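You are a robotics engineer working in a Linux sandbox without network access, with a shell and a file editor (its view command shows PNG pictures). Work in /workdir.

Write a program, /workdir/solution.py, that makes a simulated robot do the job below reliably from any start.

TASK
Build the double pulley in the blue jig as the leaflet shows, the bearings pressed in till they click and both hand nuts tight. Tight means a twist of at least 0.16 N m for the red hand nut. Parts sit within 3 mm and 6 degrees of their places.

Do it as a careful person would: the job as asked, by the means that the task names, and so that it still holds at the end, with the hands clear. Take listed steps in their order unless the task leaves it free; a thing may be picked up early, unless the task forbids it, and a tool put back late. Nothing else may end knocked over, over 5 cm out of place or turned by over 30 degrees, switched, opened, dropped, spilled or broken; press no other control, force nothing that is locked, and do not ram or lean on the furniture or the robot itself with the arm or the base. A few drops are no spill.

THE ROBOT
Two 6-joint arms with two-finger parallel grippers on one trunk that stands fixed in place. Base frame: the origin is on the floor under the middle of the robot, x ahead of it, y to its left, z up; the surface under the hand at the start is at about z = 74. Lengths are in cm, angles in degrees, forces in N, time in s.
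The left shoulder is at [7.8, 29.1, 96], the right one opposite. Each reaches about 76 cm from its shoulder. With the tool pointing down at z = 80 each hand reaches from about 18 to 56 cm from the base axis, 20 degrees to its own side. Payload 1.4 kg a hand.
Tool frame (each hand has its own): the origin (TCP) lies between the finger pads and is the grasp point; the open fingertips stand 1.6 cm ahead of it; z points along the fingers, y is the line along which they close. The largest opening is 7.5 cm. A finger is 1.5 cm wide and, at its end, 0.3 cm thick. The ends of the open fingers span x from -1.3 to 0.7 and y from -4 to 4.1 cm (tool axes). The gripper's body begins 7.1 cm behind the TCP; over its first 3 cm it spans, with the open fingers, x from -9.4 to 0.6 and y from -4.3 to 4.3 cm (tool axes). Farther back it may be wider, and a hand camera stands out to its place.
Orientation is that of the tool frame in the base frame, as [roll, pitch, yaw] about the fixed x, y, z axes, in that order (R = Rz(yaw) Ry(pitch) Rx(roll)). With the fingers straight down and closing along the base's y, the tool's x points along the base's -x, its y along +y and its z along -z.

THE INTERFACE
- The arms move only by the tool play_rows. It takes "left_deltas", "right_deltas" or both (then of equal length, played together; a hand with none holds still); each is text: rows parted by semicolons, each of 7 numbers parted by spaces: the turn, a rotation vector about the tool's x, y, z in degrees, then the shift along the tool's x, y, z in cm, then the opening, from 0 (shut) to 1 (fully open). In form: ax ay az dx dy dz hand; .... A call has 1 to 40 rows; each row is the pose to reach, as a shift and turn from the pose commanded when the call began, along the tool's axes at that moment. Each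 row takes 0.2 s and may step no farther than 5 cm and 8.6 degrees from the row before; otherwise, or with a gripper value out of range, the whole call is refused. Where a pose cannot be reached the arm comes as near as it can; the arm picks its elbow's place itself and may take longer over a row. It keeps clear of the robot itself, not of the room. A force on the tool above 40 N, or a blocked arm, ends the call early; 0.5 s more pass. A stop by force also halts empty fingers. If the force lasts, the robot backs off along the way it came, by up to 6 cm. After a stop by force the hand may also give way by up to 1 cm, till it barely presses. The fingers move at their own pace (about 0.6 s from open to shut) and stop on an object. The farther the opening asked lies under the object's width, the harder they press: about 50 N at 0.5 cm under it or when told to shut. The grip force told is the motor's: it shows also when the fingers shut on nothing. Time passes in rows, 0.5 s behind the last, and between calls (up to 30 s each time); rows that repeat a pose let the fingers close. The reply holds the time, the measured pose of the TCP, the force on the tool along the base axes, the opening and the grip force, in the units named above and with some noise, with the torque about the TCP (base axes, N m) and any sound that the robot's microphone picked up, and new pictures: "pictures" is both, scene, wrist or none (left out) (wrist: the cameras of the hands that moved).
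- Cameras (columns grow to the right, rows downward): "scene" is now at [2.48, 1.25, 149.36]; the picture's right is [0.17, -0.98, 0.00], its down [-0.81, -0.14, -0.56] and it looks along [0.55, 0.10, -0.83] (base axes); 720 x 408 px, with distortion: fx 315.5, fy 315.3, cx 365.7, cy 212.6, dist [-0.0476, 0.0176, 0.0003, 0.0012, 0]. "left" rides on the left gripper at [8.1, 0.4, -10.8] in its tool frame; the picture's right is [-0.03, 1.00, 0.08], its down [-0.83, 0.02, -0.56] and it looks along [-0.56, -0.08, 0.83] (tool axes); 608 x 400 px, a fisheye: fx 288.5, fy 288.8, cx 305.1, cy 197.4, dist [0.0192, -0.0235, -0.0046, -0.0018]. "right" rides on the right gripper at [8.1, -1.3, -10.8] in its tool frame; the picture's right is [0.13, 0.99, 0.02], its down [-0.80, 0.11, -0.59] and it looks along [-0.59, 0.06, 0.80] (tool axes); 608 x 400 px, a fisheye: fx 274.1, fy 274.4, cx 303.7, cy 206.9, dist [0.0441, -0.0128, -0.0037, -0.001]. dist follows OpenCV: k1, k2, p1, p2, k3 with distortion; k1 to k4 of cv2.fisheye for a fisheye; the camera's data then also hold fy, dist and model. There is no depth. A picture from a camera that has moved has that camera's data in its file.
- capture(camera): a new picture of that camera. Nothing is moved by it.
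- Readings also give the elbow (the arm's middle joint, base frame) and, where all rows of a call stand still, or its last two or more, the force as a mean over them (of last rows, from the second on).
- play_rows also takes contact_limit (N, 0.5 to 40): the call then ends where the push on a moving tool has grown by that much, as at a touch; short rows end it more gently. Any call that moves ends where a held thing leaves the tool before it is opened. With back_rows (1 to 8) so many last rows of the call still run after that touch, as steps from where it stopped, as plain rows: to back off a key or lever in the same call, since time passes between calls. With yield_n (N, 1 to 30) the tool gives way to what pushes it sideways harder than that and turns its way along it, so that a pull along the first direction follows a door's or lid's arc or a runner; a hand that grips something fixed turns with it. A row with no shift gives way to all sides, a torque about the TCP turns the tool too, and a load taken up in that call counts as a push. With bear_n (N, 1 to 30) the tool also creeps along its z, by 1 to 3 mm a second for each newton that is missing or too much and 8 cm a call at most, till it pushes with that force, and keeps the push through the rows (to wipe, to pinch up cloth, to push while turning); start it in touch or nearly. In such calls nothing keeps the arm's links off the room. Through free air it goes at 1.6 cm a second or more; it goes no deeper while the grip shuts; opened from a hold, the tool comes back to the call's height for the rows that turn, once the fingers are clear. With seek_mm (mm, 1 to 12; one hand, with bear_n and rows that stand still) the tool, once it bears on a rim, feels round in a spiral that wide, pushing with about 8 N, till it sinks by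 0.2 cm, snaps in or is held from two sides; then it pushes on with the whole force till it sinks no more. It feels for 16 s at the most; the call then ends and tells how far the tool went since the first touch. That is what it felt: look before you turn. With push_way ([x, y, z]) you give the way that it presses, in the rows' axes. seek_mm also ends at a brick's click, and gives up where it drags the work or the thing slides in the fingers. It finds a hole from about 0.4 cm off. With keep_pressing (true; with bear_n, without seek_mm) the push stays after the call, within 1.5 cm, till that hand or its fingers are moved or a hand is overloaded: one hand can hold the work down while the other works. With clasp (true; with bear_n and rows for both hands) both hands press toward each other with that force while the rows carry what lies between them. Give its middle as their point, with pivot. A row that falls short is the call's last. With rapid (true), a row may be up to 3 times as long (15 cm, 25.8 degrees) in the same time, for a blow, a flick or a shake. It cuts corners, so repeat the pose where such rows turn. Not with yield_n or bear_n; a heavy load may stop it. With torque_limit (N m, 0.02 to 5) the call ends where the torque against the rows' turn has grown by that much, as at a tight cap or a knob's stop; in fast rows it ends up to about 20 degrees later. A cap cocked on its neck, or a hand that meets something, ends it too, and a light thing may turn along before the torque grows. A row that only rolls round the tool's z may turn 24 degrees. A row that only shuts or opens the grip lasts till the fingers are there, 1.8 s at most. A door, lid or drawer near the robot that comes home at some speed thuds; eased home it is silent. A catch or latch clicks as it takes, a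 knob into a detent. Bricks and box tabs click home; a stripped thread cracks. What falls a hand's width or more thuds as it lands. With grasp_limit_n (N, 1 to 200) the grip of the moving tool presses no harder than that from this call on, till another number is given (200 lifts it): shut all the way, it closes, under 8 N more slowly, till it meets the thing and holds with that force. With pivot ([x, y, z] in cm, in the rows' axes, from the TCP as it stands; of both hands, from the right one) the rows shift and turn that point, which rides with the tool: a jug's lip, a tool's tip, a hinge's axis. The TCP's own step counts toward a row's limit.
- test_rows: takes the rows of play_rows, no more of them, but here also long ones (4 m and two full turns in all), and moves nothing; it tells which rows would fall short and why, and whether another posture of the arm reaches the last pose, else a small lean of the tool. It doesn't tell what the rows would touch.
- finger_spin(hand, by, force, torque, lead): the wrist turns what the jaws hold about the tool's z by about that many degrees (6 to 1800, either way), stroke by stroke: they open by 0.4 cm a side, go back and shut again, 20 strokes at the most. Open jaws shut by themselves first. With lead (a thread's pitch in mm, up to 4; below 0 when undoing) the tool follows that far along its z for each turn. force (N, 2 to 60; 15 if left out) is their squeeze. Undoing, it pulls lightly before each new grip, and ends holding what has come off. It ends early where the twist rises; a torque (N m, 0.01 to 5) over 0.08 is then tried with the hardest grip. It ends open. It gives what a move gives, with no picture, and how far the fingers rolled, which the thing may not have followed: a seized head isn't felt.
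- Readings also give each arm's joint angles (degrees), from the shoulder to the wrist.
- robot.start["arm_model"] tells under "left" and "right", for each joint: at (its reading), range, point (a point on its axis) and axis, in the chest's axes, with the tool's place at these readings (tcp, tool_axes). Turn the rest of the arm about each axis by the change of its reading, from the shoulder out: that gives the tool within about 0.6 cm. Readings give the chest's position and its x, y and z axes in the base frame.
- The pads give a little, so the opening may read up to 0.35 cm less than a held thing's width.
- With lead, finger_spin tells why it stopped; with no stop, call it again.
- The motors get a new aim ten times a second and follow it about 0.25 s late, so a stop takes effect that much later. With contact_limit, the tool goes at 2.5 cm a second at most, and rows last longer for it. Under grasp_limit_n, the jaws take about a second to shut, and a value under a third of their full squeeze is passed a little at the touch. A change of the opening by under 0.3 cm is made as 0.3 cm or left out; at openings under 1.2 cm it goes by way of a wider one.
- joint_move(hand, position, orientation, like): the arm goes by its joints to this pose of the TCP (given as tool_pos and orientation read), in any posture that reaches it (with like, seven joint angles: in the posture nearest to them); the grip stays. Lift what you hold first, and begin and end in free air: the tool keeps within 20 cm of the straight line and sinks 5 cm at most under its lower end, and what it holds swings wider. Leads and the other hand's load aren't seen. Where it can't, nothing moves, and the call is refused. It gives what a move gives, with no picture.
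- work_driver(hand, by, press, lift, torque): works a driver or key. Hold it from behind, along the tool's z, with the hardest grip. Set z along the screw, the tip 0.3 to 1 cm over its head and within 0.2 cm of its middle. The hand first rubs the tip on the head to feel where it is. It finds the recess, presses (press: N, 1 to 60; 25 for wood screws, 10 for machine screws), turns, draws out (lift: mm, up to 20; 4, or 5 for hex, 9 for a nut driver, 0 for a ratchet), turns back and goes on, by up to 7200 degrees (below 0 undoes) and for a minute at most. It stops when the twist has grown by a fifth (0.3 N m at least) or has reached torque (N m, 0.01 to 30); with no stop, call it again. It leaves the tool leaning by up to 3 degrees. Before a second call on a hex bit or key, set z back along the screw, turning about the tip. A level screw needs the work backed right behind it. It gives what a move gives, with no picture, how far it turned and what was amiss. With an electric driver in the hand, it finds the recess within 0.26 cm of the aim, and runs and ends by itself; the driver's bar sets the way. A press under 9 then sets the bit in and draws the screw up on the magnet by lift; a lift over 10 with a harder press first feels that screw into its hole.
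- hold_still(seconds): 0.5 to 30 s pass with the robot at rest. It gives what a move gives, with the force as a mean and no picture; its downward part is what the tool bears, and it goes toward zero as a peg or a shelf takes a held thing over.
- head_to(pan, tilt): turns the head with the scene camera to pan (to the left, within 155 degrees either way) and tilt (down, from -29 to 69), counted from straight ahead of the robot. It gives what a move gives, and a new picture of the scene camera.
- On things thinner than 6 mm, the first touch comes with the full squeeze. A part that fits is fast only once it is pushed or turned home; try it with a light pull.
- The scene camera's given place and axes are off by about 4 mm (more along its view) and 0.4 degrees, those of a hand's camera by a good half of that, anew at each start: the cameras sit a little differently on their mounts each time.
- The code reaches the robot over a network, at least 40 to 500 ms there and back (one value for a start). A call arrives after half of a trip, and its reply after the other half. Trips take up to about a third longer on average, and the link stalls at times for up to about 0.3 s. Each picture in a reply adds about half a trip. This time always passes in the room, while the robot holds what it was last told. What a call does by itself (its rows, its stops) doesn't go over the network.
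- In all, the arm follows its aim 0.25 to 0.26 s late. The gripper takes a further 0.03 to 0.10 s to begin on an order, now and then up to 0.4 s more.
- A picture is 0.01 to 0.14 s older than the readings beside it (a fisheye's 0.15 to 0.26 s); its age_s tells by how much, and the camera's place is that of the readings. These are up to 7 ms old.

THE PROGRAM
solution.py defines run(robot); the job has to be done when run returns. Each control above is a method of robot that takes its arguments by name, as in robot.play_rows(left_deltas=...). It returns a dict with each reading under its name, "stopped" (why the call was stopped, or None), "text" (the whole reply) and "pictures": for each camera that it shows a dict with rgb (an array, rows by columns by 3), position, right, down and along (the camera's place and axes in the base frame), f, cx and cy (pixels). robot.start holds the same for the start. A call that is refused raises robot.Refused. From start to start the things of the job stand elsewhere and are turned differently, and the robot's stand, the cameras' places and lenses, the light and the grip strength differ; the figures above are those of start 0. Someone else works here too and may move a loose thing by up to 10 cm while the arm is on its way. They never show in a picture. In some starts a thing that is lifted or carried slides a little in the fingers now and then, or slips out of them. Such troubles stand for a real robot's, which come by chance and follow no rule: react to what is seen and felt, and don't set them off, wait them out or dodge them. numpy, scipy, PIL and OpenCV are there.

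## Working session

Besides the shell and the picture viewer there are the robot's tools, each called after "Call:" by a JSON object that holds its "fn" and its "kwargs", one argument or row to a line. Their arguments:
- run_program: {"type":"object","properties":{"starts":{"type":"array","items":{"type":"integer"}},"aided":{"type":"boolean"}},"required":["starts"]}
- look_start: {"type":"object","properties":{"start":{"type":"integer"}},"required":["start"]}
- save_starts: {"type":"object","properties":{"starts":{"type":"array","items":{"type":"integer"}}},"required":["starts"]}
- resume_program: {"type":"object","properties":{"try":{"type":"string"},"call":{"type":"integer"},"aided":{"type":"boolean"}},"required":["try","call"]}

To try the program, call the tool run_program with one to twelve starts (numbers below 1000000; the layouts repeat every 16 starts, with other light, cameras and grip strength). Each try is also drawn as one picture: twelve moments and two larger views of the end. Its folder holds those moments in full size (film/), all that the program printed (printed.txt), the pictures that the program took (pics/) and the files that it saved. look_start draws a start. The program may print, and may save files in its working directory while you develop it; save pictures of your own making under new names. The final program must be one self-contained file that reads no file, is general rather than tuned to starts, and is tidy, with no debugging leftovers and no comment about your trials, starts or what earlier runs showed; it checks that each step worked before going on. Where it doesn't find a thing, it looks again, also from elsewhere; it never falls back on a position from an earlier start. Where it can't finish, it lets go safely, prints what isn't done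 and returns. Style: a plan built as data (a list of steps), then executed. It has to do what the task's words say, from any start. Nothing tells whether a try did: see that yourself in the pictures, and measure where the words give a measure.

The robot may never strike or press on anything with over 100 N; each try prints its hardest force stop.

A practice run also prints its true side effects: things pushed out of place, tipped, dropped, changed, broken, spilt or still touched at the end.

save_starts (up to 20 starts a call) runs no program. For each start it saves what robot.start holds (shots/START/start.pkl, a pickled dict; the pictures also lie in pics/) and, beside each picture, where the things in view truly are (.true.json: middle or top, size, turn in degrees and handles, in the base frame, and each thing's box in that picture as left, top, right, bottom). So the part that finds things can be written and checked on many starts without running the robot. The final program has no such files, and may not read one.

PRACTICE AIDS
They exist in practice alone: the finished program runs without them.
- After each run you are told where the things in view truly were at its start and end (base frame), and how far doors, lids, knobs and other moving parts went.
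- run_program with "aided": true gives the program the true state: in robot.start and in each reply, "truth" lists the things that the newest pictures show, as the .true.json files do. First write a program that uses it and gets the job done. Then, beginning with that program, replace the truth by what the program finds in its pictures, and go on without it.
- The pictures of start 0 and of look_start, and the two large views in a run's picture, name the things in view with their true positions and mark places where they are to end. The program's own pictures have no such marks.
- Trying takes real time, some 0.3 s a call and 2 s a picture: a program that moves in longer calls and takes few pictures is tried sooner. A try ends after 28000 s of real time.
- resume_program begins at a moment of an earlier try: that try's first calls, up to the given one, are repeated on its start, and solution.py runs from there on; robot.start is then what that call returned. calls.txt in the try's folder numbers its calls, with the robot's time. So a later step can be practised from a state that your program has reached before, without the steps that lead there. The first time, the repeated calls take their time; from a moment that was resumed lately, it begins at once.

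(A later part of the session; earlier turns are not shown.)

```bash
cd /workdir && cat src/d_tracking.py; cat dev/ov.py dev/ex.py dev/drops.py
```

```text
# --------------------------------------------------------------------------------------
# Fitting a shape to the edges in a picture. Poses here are in the camera's frame, and
# lengths are those of the shapes, that is, true lengths divided by the parts' scale.
# --------------------------------------------------------------------------------------

TINTS = np.array([[.31, .36, .33], [.17, .32, .51], [.33, .34, .33], [.55, .29, .16],
                  [.47, .40, .13], [.32, .34, .34], [.62, .19, .19], [.33, .34, .33]])
SHADES = np.array([0, 0, np.nan, 0, np.nan, -1, 0, 0])


def gripper_solids(hand, opening, scale):
    """The fingers and the body of a gripper at a pose, as (prisms, pose) that hide things."""
    hand = pose(hand[:3, 3] / scale, hand[:3, :3])
    fronts = [Prism(BLACK, np.array([[-7, -20], [7, -20], [7, -5.8], [-7, -5.8]]) / scale, -9.4, 0.7)]
    pads = []
    for side in (1, -1):
        outline = (FINGER_FRONT + [opening / 2, 0]) * [side, 1] / scale
        fronts.append(Prism(BLACK, outline[::side], -0.5 / scale, 0.65 / scale))
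        faces = sorted(side * (opening / 2 + np.array([0.05, 0.3])) / scale)
        pads.append(Prism(BLACK, FINGER_PAD[:, ::-1] / scale, *faces))
    return [(fronts, hand @ pose(axes=np.c_[Y, Z, X])), (pads, hand @ pose(axes=np.c_[Z, X, Y]))]


def cast(solids, rays):
    """What rays from the camera meet first: distance, index of the solid, material, normal."""
    distance, owner = np.full(len(rays), np.inf), np.full(len(rays), -1)
    material, normal = np.full(len(rays), TABLE), np.zeros((len(rays), 3))
    middle = unit(rays.mean(axis=0))
    spread = np.arccos(np.clip((rays @ middle).min(), -1, 1))
    for index, (prisms, place) in enumerate(solids):
        eye, local, axis = inverse(place)[:3, 3], rays @ place[:3, :3], middle @ place[:3, :3]
        for prism in prisms:
            away = np.linalg.norm(prism.centre - eye)
            aside = np.arccos(np.clip((prism.centre - eye) @ axis / away, -1, 1))
            if away > prism.radius and aside > spread + np.arcsin(prism.radius / away):
                continue
            reach, facing = prism.cast(eye, local)
            nearer = reach < distance
            distance[nearer], owner[nearer] = reach[nearer], index
            material[nearer], normal[nearer] = prism.material, facing[nearer] @ place[:3, :3].T
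    return distance, owner, material, normal


class Outline:
    """The edge points of a shape that should show in a picture."""

    def __init__(self, picture, prisms, place, others):
        self.picture = picture
        eye = inverse(place)[:3, 3]
        spacing = 2.0 * np.linalg.norm(eye) / picture.focal[0]
        self.slack = 0.09 / spacing  # by how many pixels rounded edges may lie off the shape's
        rows = np.vstack([prism.edges(eye, max(spacing, prism.radius / 30)) for prism in prisms])
        points = apply(place, rows[:, :3])
        pixels = picture.project(points)
        slopes = np.stack([picture.project(points + 1e-3 * axis) - pixels for axis in (X, Y, Z)], axis=-1) / 1e-3
        normals = unit(np.einsum("nij,nj->ni", slopes, rows[:, 3:] @ place[:3, :3].T))[:, ::-1] * [1, -1]
        keep = np.flatnonzero(picture.contains(pixels) & (points[:, 2] > 1))
        self.count = len(keep)
        if not self.count:
            return
        flanks = [picture.rays(pixels[keep] + side * 1.3 * normals[keep]) for side in (-1, 1)]
        hits = cast([(prisms, place), *others], np.vstack([*flanks, unit(points[keep])]))
        distance, owner, material, facing = (np.stack(np.split(values, 3)) for values in hits)
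        ahead = np.linalg.norm(points[keep], axis=1) - distance
        shown = (ahead[2] < 0.05) & (ahead[:2] < np.where(owner[:2] == 0, 12 * spacing, 0.1)).all(axis=0)
        flush = ((facing[0] * facing[1]).sum(axis=1) > 0.9) & (ahead[:2].min(axis=0) > -1.5)
        shown &= (material[0] != material[1]) | ~flush
        keep = keep[shown]
        self.count, self.points, self.pixels, self.normals = len(keep), rows[keep, :3], pixels[keep], normals[keep]
        levers = (points - place[:3, 3])[keep, None]
        self.slopes = np.concatenate([slopes[keep], np.cross(levers, slopes[keep])], axis=-1)
        before, after = material[:2, shown]
        self.tint = TINTS[after] - TINTS[before]
        self.red = (before == RED) != (after == RED)
        self.tinted = np.linalg.norm(self.tint, axis=1) > 0.12
        self.shade = np.sign(np.nan_to_num(SHADES[after] - SHADES[before]))
        self.floor = np.where(np.isnan(SHADES[after] + SHADES[before]), 0.3, 0.1)
        self.floor[~self.tinted & (self.shade == 0)] = 0.6
        self.best = np.where(self.floor == 0.6, 0.6, 1.0)

    def contrast(self, before, after, which=slice(None)):
        """The change of colour across the edge points; beside red only its hue counts, not glints."""
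        change = after - before
        return np.where(self.red[which], np.abs(change @ np.float32([1, -0.5, -0.5])), np.sqrt((change ** 2).sum(axis=-1)))

    def fitness(self, before, after, which=slice(None)):
        """How well pairs of colours across the edge points suit the materials there, 0 to 1."""
        def tints(colours):
            return colours / (colours.sum(axis=-1, keepdims=True) + 30)
        tint = self.tint[which]
        by_tint = ((tints(after) - tints(before)) * tint).sum(axis=-1) / (0.3 * (tint ** 2).sum(axis=1) + 1e-6)
        by_shade = (after - before).sum(axis=-1) * self.shade[which] > 0
        return np.clip(np.where(self.tinted[which], by_tint, by_shade), self.floor[which], 1)

    def scores(self, steps, span):
        """How well the picture agrees with each of many steps of the pose."""
        which = np.unique(np.linspace(0, self.count - 1, 90).astype(int))
        pixels = self.pixels[which] + (steps @ self.slopes[which].reshape(-1, 6).T).reshape(len(steps), -1, 2)
        before, after = (self.picture.colours(pixels + side * span * self.normals[which]) for side in (-1, 1))
        contrast = self.contrast(before, after, which)
        return (self.fitness(before, after, which) * contrast / (contrast + 30)).mean(axis=1)

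    def search(self, covariance):
        """The step of the pose, within its uncertainty, that roughly lays it on the picture's edges."""
        root = np.linalg.cholesky(covariance)
        _, spread, axes = np.linalg.svd(self.slopes.reshape(-1, 6) @ root, full_matrices=False)
        spread, root = spread / np.sqrt(self.count) + 1e-9, root @ axes.T
        random = np.random.default_rng(0)
        count = int(np.clip(30 * np.prod(np.maximum(1, spread)), 200, 5000))
        trials = np.vstack([np.zeros(6), random.normal(size=(count, 6)) * np.minimum(1.3, spread)])
        for span, stride, kept in ((2.5, 2.0, 25), (2.0, 1.2, 12), (1.5, 0.6, 5), (1.2, 0.3, 3), (1.2, 0, 1)):
            merit = 60 * self.scores(trials @ root.T, span) - (trials ** 2).sum(axis=1) / 2
            best = trials[np.argsort(-merit)[:kept]]
            scatter = random.normal(size=(24 * kept, 6)) * np.minimum(stride / spread, np.minimum(0.5, spread))
            trials = np.vstack([best, np.repeat(best, 24, axis=0) + scatter])
        return root @ best[0]

    def candidates(self):
        """Edges in the picture near each edge point: their offsets along its normal and strengths."""
        offsets = np.arange(-5.5, 5.6, 0.5)[:, None, None]
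        along = self.normals[:, ::-1] * [1, -1]
        profile = np.mean([self.picture.colours(self.pixels + offsets * self.normals + shift * along)
                           for shift in (-0.8, 0, 0.8)], axis=0)
        contrast = self.contrast(profile[:-2], profile[2:])
        left, peak, right = contrast[1:-3], contrast[2:-2], contrast[3:-1]
        is_peak = (peak > left) & (peak >= right)
        places = offsets[3:-3, :, 0] + is_peak * 0.25 * (right - left) / np.maximum(2 * peak - left - right, 1e-6)
        return places, is_peak * self.fitness(profile[:-6], profile[6:]) * peak ** 2 / (peak ** 2 + 9.0 ** 2)

    def fit(self, mean, covariance):
        """The likeliest step of the pose, and each edge point's offset and weight."""
        places, strengths = self.candidates()
        self.rows = np.einsum("ni,nij->nj", self.normals, self.slopes)
        prior, step = np.linalg.inv(covariance), np.zeros(6)
        for width in np.hypot([1.3, 1.1, 0.9, 0.7, 0.6, 0.6, 0.6], self.slack):
            shares = strengths * np.exp(-0.5 * ((places - self.rows @ step) / width) ** 2)
            weights = shares.sum(axis=0)
            offsets = (shares * places).sum(axis=0) / (weights + 1e-9)
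            weighted = self.rows.T * weights / 0.6 ** 2
            step = np.linalg.solve(prior + weighted @ self.rows, prior @ mean + weighted @ offsets)
        return step, offsets, weights


@dataclass
class Sighting:
    """A shape found in a picture: rows @ (step from the expected pose) = values, to a noise of one."""
    rows: np.ndarray
    values: np.ndarray
    quality: float
    surprise: float
    count: int


def sight(picture, prisms, expected, covariance, others):
    """Look for a shape near its expected pose. None if too little of it is in view."""
    covariance = covariance + np.diag([0.02] * 3 + [0.002] * 3) ** 2
    place = expected
    for stage in ("search", "fit", "measure"):
        outline = Outline(picture, prisms, place, others)
        if outline.count < 14:
            return None
        if stage == "search":
            step = outline.search(covariance)
        else:
            step, offsets, weights = outline.fit(difference(expected, place), covariance)
        place = nudged(place, step)
    # Blur and shading shift and swell a whole outline a little, so a small one's size tells nothing of its distance.
    radii, small = outline.pixels - outline.pixels.mean(axis=0), max(prism.radius for prism in prisms) < 1.5
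    errors = np.c_[0.2 * outline.normals, (2.0 if small else 0.2) * (unit(radii) * outline.normals).sum(axis=1),
                   (0.3 if small else 0.0) * (radii * outline.normals).sum(axis=1)]
    noise = 0.55 * max(1.0, np.sqrt(weights.sum() / 80))
    system = np.c_[errors, outline.rows, offsets - outline.rows @ step] * np.sqrt(weights)[:, None] / noise
    triangle = np.linalg.qr(np.vstack([system, np.eye(4, 11)]), mode="r")
    rows = triangle[4:10, 4:10]
    values = triangle[4:10, 10] + rows @ difference(place, expected)
    surprise = np.sqrt(values @ np.linalg.solve(rows @ covariance @ rows.T + np.eye(6), values))
    return Sighting(rows, values, weights.sum() / outline.best.sum(), surprise, outline.count)


"""ov.py run kind|all call... : crops around a thing with the believed edges"""
import sys,pickle,json,glob,numpy as np,cv2
from PIL import Image
sys.path.insert(0,'/workdir')
import solution as S
K={k.name:k for k in [S.JIG,*S.PARTS]}
import functools
@functools.cache
def logs(run): return pickle.load(open(f'/workdir/runs/{run}/log.pkl','rb'))
@functools.cache
def files(run):
    fs=sorted(glob.glob(f'/workdir/runs/{run}/pics/*.png'),key=lambda f:int(f.split('/')[-1].split('_')[0]))[3:]
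    return dict(zip([i+1 for i,l in enumerate(l for l in logs(run)[0] if isinstance(l[2],dict)) for _ in l[2]['pictures']],fs))
def load(run,n):
    f=files(run)[n]; d=json.load(open(f[:-4]+'.json')); d['rgb']=np.array(Image.open(f))[...,:3]; return d
def crop(run,views,n,kind,size=400,half=None,draw=True):
    d=load(run,n); P=S.Picture(d); cam,things,hand=views[n] if n in views else (None,[],None)
    sel=[t for t in things if kind in t[0] and t[1][2,3]>0]
    if sel:
        t=min(sel,key=lambda t:np.linalg.norm(t[1][:3,3]*hand[2]-S.apply(hand[0],S.PINCH)) if hand else 0); c=P.project(S.apply(t[1],[0,0,K[t[0]].height/2]))
        h=half or max(45,1.5*K[t[0]].reach*P.focal[0]/np.linalg.norm(t[1][:3,3]))
    else: c=np.array(d['rgb'].shape[1::-1])/2; h=half or 220
    s=size/2/h; M=np.array([[s,0,size/2-s*c[0]],[0,s,size/2-s*c[1]]])
    im=cv2.warpAffine(d['rgb'],M,(size,size),flags=cv2.INTER_CUBIC)
    for t in things if draw else []:
        others=[(K[o[0]].prisms,o[1]) for o in things if o is not t]+(S.gripper_solids(*hand) if hand else [])
        O=S.Outline(P,K[t[0]].prisms,t[1],others)
        if O.count:
            for p in O.pixels[::2]@M[:,:2].T+M[:,2]: cv2.circle(im,tuple(np.int32(p*16)),16,(0,255,0),-1,cv2.LINE_AA,4)
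    if d['rgb'].shape[1]==608: im=np.ascontiguousarray(im[::-1,::-1])
    cv2.putText(im,f'{run[-7:]} {n}',(3,14),0,0.5,(255,255,0),1); return im
def grid(ims,cols=3,out='/workdir/dev/v0.png'):
    cols=min(cols,len(ims))
    while len(ims)%cols: ims.append(ims[0]*0)
    Image.fromarray(np.vstack([np.hstack(ims[i:i+cols]) for i in range(0,len(ims),cols)])).save(out)
if __name__=='__main__':
    run,kind=sys.argv[1:3]; _,views,_=pickle.load(open(f'/workdir/runs/{run}/log.pkl','rb'))
    grid([crop(run,views,int(n.strip('-')),kind,draw=not n.endswith('-')) for n in sys.argv[3:]])
"""ex.py run:call ... : offline examine"""
from load import load; g=load(); globals().update(g)
import pickle,glob,sys,types,time,ov
K={k.name:k for k in [JIG,*PARTS]}
TN={PLATE:'studded side plate',GUARD:'orange cable guard',COVER:'drilled side plate',BUSH:'brass bush',WHEEL:'black pulley wheel',SPACER:'white spacer',BEARING:'ball bearing',NUT:'red hand nut'}
def case(f):
    name,point,vs,B,area,truth=pickle.load(open(f,'rb')); kind=K[name]
    b=Belief.__new__(Belief); vars(b).update(B); b.things=[Thing(K[k],u,l,c,m) for k,u,l,c,m in B['things']]
    for t in b.things:
        if isinstance(t.carrier,int): t.carrier=b.things[t.carrier]
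    views=[]
    for d in vs:
        v=View.__new__(View); p=Picture.__new__(Picture); vars(p).update(d['picture']); p.rgb=p.rgb.astype(np.float32)
        vars(v).update(belief=b,camera=d['camera'],arm=types.SimpleNamespace(opening=d['opening']),picture=p,mount=d['mount'],seen={},kept=Estimate(d['kept'])); views.append(v)
    w=Workplace.__new__(Workplace); w.belief=b; w.jig=b.things[0]; w.parts=b.things[1:]; w.area=np.unpackbits(area)[:GROUND[...,0].size].reshape(GROUND.shape[:2])>0
    thing=next(t for t in b.things if t.kind is kind and t.local is None)
    ts=[u for u in truth or [] if u['name']==TN[kind] and np.linalg.norm(point-u['centre'])<3+kind.reach]
    return w,thing,point,views,min(ts,key=lambda u:np.linalg.norm(point-u['centre'])) if ts else None
def shot(v,thing,point,place,size=200):
    P=v.picture; E=inverse(v.eye().place); c=P.project(apply(E,point)); h=(1.2*thing.kind.reach+2)*P.focal[0]/np.linalg.norm(apply(E,point)); s=size/2/h
    M=np.array([[s,0,size/2-s*c[0]],[0,s,size/2-s*c[1]]]); im=cv2.warpAffine(np.uint8(P.rgb),M,(size,size),flags=cv2.INTER_CUBIC)
    if place is not None:
        Q=E@place; O=Outline(P,thing.kind.prisms,pose(Q[:3,3]/v.belief.scale,Q[:3,:3]),v.solids(v.belief.known())+v.gripper())
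        for p in O.pixels[::2]@M[:,:2].T+M[:,2] if O.count else []: cv2.circle(im,tuple(np.int32(p*16)),12,(0,255,0),-1,cv2.LINE_AA,4)
    return np.ascontiguousarray(im[::-1,::-1])
def files(a): return sorted(glob.glob('/workdir/runs/'+a.replace(':','/ex')+'.pkl'),key=lambda f:(f.split('/')[-2],int(f.split('/ex')[1][:-4])))
def one(f):
    w,thing,point,views,u=case(f); t0=time.time(); q,P=w.best_lie(thing,point,views); tag=f.split('runs/')[1][:-4].replace('start','').replace('/ex',':')
    d=apply(P,thing.kind.middle*w.belief.scale)-u['centre'] if u else None
    line=f"{tag} {thing.kind.name[:7]} q{q:.2f} t{tilt(P):.0f} "+(f"TRUE t{u['tilt']} d{np.linalg.norm(d):.1f} p{np.linalg.norm(point-u['centre']):.1f}" if u else 'none')+f" {time.time()-t0:.0f}s"
    ims=[shot(v,thing,point,P) for v in views]; cv2.putText(ims[0],tag,(3,14),0,0.45,(255,255,0),1)
    return line,(ims+[ims[0]*0]*3)[:3]
if __name__=='__main__':
    import multiprocessing as mp
    R=mp.Pool(2).map(one,[f for a in sys.argv[1:] for f in files(a)],1)
    print('\n'.join(r[0] for r in R)); ov.grid([i for r in R[:10] for i in r[1]],6)
from ov import *
import re
for d in sorted(glob.glob('/workdir/runs/'+sys.argv[1])):
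    run=d.split('/')[-1]; L=[l for l in logs(run)[0] if isinstance(l[2],dict)]; tr=open(d+'/trace.txt').read().split('\n')
    for n,(name,kw,r) in enumerate(L,1):
        if 'left the tool' in (r['stopped'] or ''):
            s='left' if 'left_deltas' in kw else 'right'; rows=kw[s+'_deltas'].count(';')+1
            g=[l for l in tr if ' grasp ' in l and int(l.split()[0])<n][-1]; gn=int(g.split()[0]); p=[l for l in tr if 'pinch[' in l and int(l.split()[0])<n][-1]
            after=[(u['name'],u['centre'],u['tilt']) for l in L[n:n+8] for u in l[2].get('truth',[]) if u.get('tilt',0)>10 and u['name'] not in('leaflet',) and 'weight' not in u['name']]
            print(run[1:],n,g.split()[3],'after',p.split()[1],re.search(r'row (\d+)',r['stopped']).group(1),'/',rows,f"t+{r['clock']-L[gn-2][2]['clock']:.0f}s",'from',np.round(L[gn-2][2][s+'_tool_pos']),'at',np.round(r[s+'_tool_pos']),after[:1])
```

```bash
cd /workdir/dev && for g in '02[4-9]*' '03*'; do python3 drops.py "$g" 2>&1 | tail -20 | cut -c1-200; done; ls ../runs | sed 's/_.*//' | uniq -c | tr '\n' ' '
```

```text
Traceback (most recent call last):
  File "/workdir/dev/drops.py", line 4, in <module>
    run=d.split('/')[-1]; L=[l for l in logs(run)[0] if isinstance(l[2],dict)]; tr=open(d+'/trace.txt').read().split('\n')
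                                                                   ~^^^
KeyError: 2
31_start115 443 hand8 after set_down 12 / 15 t+16s from [46.00 23.00 77.00] at [39.00 -7.00 79.00] [('red hand nut', [43.8, -14.1, 75.8], 180)]
      1 002       1 003       1 005       1 006       1 007       1 008       3 009       1 010       1 011       1 012       1 013       1 014       1 015       1 016       1 017       1 018       1 019       1 020       1 021       1 022       1 023      12 024       2 025       8 026       8 027       1 028       8 029       4 030       9 031       3 032       3 033       4 034 
```

```bash
cd /workdir/dev && for g in '02[5-9]*' ; do python3 drops.py "$g" 2>&1 | tail -20 | cut -c1-200; done; for s in 16 22 25; do grep -E "test drop (spac|bear)" -A14 ../runs/034_start$s/trace.txt | cut -c1-170 | head -24; echo; done
```

```text
26_start1 420 dril3 after take 14 / 15 t+11s from [41.00 -17.00 75.00] at [53.00 4.00 87.00] []
26_start2 95 stud1 after grasp 8 / 9 t+3s from [44.00 32.00 78.00] at [45.00 32.00 82.00] []
27_start19 339 dril3 after enter 9 / 13 t+21s from [64.00 -33.00 78.00] at [52.00 -8.00 84.00] [('drilled side plate', [56.9, -11.8, 80.2], 24)]
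Traceback (most recent call last):
  File "/workdir/dev/drops.py", line 4, in <module>
    run=d.split('/')[-1]; L=[l for l in logs(run)[0] if isinstance(l[2],dict)]; tr=open(d+'/trace.txt').read().split('\n')
                                        ~~~~^^^^^
  File "/workdir/dev/ov.py", line 9, in logs
    def logs(run): return pickle.load(open(f'/workdir/runs/{run}/log.pkl','rb'))
                                      ~~~~^^^^^^^^^^^^^^^^^^^^^^^^^^^^^^^^^^^^^
FileNotFoundError: [Errno 2] No such file or directory: '/workdir/runs/028_start11/log.pkl'
323 SETBACK test drop bear11 from [-4.37 0.02 6.28]
327   missing ['bear11']
327   examine bear11 [94.94 38.54 74.27]
327   examined False
327   examine bear11 [94.95 42.00 74.27]
327   examined False
329   missing ['bear11']
329   examine bear11 [94.96 35.27 74.30]
329   examined False
332   missing ['bear11']
332   examine bear11 [57.26 14.03 75.26]
343   examined False 0.00/t54 0.00/t126 0.00/t69 0.00/t111 0.00/t127 0.00/t53
343   examine bear11 [52.19 18.38 78.64]
355   examined False 0.00/t72 0.00/t108 0.00/t70 0.00/t110 0.00/t73 0.00/t107
358   found spac7 [40.19 32.08 73.90]
--
606 SETBACK test drop spac7 from [-4.43 -0.04 8.84]
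610   missing ['spac7']
610   examine spac7 [95.15 35.37 74.19]
610   examined False
610   examine spac7 [95.16 38.35 74.19]
610   examined False
612   missing ['spac7']
612   examine spac7 [77.54 -19.13 74.24]

449 SETBACK test drop spac7 from [-4.12 -0.09 8.86]
453   missing ['spac7']
453   examine spac7 [53.63 -19.56 74.95]
465   examined False 0.38/t160 0.37/t18 0.25/t175 0.24/t6 0.24/t2 0.24/t177
465   examine spac7 [33.37 -37.42 74.92]
477   examined False 0.05/t180 0.05/t177 0.05/t1 0.05/t1 0.05/t0 0.05/t0
481   missing ['spac7']
481   examine spac7 [65.06 -18.13 74.87]
493   examined False 0.33/t48 0.27/t136 0.21/t82 0.21/t82 0.21/t82 0.21/t98
497   missing ['spac7']
497   examine spac7 [50.40 -26.81 75.04]
508   examined True 0.40/t142 0.39/t32 0.37/t68 0.36/t69 0.36/t68 0.35/t69 [50.06 -25.95 0.63] t45 TRUE d[4.8 -26.2 -3.8] t0
509   right spac7 right cost 20 pitch 3 roll -1 rel 48 w 1.78
509  take spac7 right cost 20.3 pitch 3 roll -1 at [50.59 -25.81] q [ 6 64 57 60  0 -6] to [50.59 -25.81] [ 6 64 57 60  0 -6]
511   take     r spac7 q0.51/2.0/44  base[-31.35 -4.97 -1.37] y-104.8 t44.6 pinch[0.35 -0.46 11.86] op3.50 F0 TRUE d[4.9 -26.4 -4.0] t0

399 SETBACK test drop spac7 from [4.43 -0.01 8.97]
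403   missing ['spac7']
403   examine spac7 [88.24 -19.65 74.25]
403   examined False
403   examine spac7 [90.97 -15.43 74.25]
403   examined False
405   missing ['spac7']
405   examine spac7 [81.27 -16.14 74.30]
405   examined False
405   examine spac7 [84.76 -17.89 74.29]
405   examined False
408   missing ['spac7']
408   examine spac7 [56.89 8.14 75.19]
419   examined False 0.00/t21 0.00/t159 0.00/t23 0.00/t157 0.00/t158 0.00/t22
419   examine spac7 [95.26 42.28 74.42]
```

```bash
cd /workdir/dev && grep -n -B3 -A1 "out of reach" ../runs/034_start25/trace.txt | cut -c1-220 | head -20; echo; grep -E "bear11|spac12|missing" ../runs/034_start24/trace.txt | awk '$1<505' | cut -c1-170 | head -40
```

```text
368-937   examine spac12 [25.34 37.91 74.83]
369-949   examined False 0.29/t61 0.29/t119 0.24/t112 0.23/t68 0.23/t67 0.23/t112
370-949   examine spac12 [25.34 32.43 74.85]
371:955    >> play_rows None ["left hand out of reach, approached as far as the arm can: row 15 (row 15: the arm would meet the robot's body; short by 0.2 cm and 6.0 degrees)"]
372:955 SETBACK the left arm was stopped: out of reach
373-959   missing ['spac12']

9   found bear11 [35.74 28.61 73.99]
9   missing ['spac12']
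14   found spac12 [58.63 8.30 74.02]
14  take spac12 left cost 5.0 pitch 25 roll 0 at [58.12 8.29] q [-24  64  57  33 -10 -25] to [46.99 21.50] [-13  35 114   4  -6 -15]
17   take     l spac12 q0.76/1.7/74  base[3.52 -6.87 0.00] y-86.9 t0.0 pinch[0.36 0.64 11.87] op3.51 F0 TRUE d[0.1 0.1 -0.1] t0
19   close_in l spac12 q0.77/2.5/67  base[3.59 -6.91 -0.01] y-87.2 t0.0 pinch[-0.22 -0.05 2.42] op3.51 F0 TRUE d[0.1 0.1 -0.2] t0
21   close_in l spac12 q0.82/1.1/55  base[3.62 -6.89 -0.03] y-88.5 t0.0 pinch[0.01 0.07 1.04] op3.51 F0 TRUE d[0.1 0.1 -0.3] t0
23   grasp    l spac12 q0.66/1.2/36  base[3.53 -6.89 -0.03] y-88.2 t0.2 pinch[-0.02 -0.00 1.05] op1.59 F0 TRUE d[0.1 0.1 -0.3] t0
25   take     l spac12 q0.75/2.5/82  base[3.60 -6.79 3.08] y-87.7 t1.0 pinch[0.04 0.01 1.08] op1.59 F-0 TRUE d[0.0 0.1 -0.2] t0
28   set_down l spac12 q0.61/0.9/83  base[16.89 6.20 12.05] y-106.5 t0.4 pinch[-0.03 0.00 1.12] op1.59 F-0 TRUE d[0.1 0.2 -0.1] t2
30   set_down l spac12 q0.57/1.8/82  base[17.23 6.07 1.39] y-106.0 t0.2 pinch[-0.03 0.01 1.17] op1.59 F-1 TRUE d[0.0 0.1 -0.1] t2
33 SETBACK test drop spac12 from [15.79 5.88 -0.28]
36   set_down l spac12 q0.57/1.8/89  base[-8.90 10.69 12.79] y-131.6 t3.4 pinch[-0.10 0.01 0.89] op1.61 F-1 TRUE d[-0.2 0.2 0.1] t1
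38   set_down l spac12 q0.55/1.7/98  base[-9.34 11.31 0.90] y-134.7 t6.6 pinch[0.02 0.14 0.96] op1.61 F-0 TRUE d[-0.2 0.1 -0.0] t4
45   found spac12 [42.11 -2.78 74.01]
45   examine spac12 [42.11 -2.78 74.51]
80   missing ['stud1']
100   missing ['stud1']
131   found bear11 [45.58 16.01 74.06]
218   missing ['bush4']
254   missing ['bush4']
429  take bear11 left cost 3.5 pitch 25 roll 0 at [45.05 16.30] q [-19  34 115   3   4   6] to [51.96 1.66] [-28  80   7  92  25  93]
431   take     l bear11 q0.94/1.4/62  base[-11.03 -7.60 -1.97] y94.6 t0.3 pinch[-0.05 -0.22 12.07] op4.00 F-0 TRUE d[0.0 0.2 0.0] t0
433   close_in l bear11 q0.87/0.8/91  base[-11.03 -7.61 -1.97] y94.7 t0.3 pinch[-0.08 0.20 2.56] op4.00 F-0 TRUE d[0.0 0.2 -0.0] t0
435   close_in l bear11 q0.81/1.1/98  base[-11.07 -7.65 -1.97] y94.8 t0.3 pinch[-0.06 -0.15 0.95] op4.00 F0 TRUE d[-0.0 0.2 0.0] t0
437   close_in l bear11 q0.82/0.7/98  base[-11.05 -7.67 -1.97] y94.9 t0.3 pinch[-0.00 -0.06 1.00] op4.00 F-2 TRUE d[-0.0 0.2 -0.0] t0
439   grasp    l bear11 q0.78/0.5/95  base[-11.10 -7.66 -1.97] y95.2 t0.4 pinch[-0.08 -0.02 0.94] op2.24 F1 TRUE d[-0.1 0.1 -0.0] t0
441   take     l bear11 q0.78/4.6/91  base[-11.15 -7.69 1.05] y95.3 t0.9 pinch[-0.11 0.06 0.92] op2.24 F1 TRUE d[-0.1 0.2 -0.0] t0
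444   fit      l bear11 q0.72/2.7/94  base[4.08 0.27 10.68] y71.3 t1.8 pinch[-0.06 0.04 0.95] op2.24 F1 TRUE d[-0.1 0.1 0.1] t1
446   enter    l bear11 q0.68/3.2/95  base[4.62 -0.17 6.82] y70.5 t0.9 pinch[-0.08 -0.00 0.97] op2.24 F-3 TRUE d[-0.1 0.1 0.1] t1 !bush4:0.40/3
448   enter    l bear11 q0.70/4.8/90  base[4.55 0.00 5.45] y69.5 t0.5 pinch[-0.06 0.05 1.02] op2.24 F-0 TRUE d[-0.1 0.2 0.1] t3 !bush4:0.35/3
450   slide_do l bear11 q0.63/2.3/78  base[4.60 -0.01 3.58] y69.8 t0.4 pinch[-0.07 0.03 1.00] op2.24 F-1 TRUE d[-0.1 0.1 0.1] t2 !bush4:0.33/3
453   confirm  l bear11 q0.87/2.4/60  base[4.63 0.02 3.32] y69.9 t7.7 pinch[-0.18 0.17 7.41] op4.03 F0 TRUE d[-0.1 0.1 0.1] t9
455   missing ['bear6']
483   missing ['bear6']
486   missing ['bear6']
```

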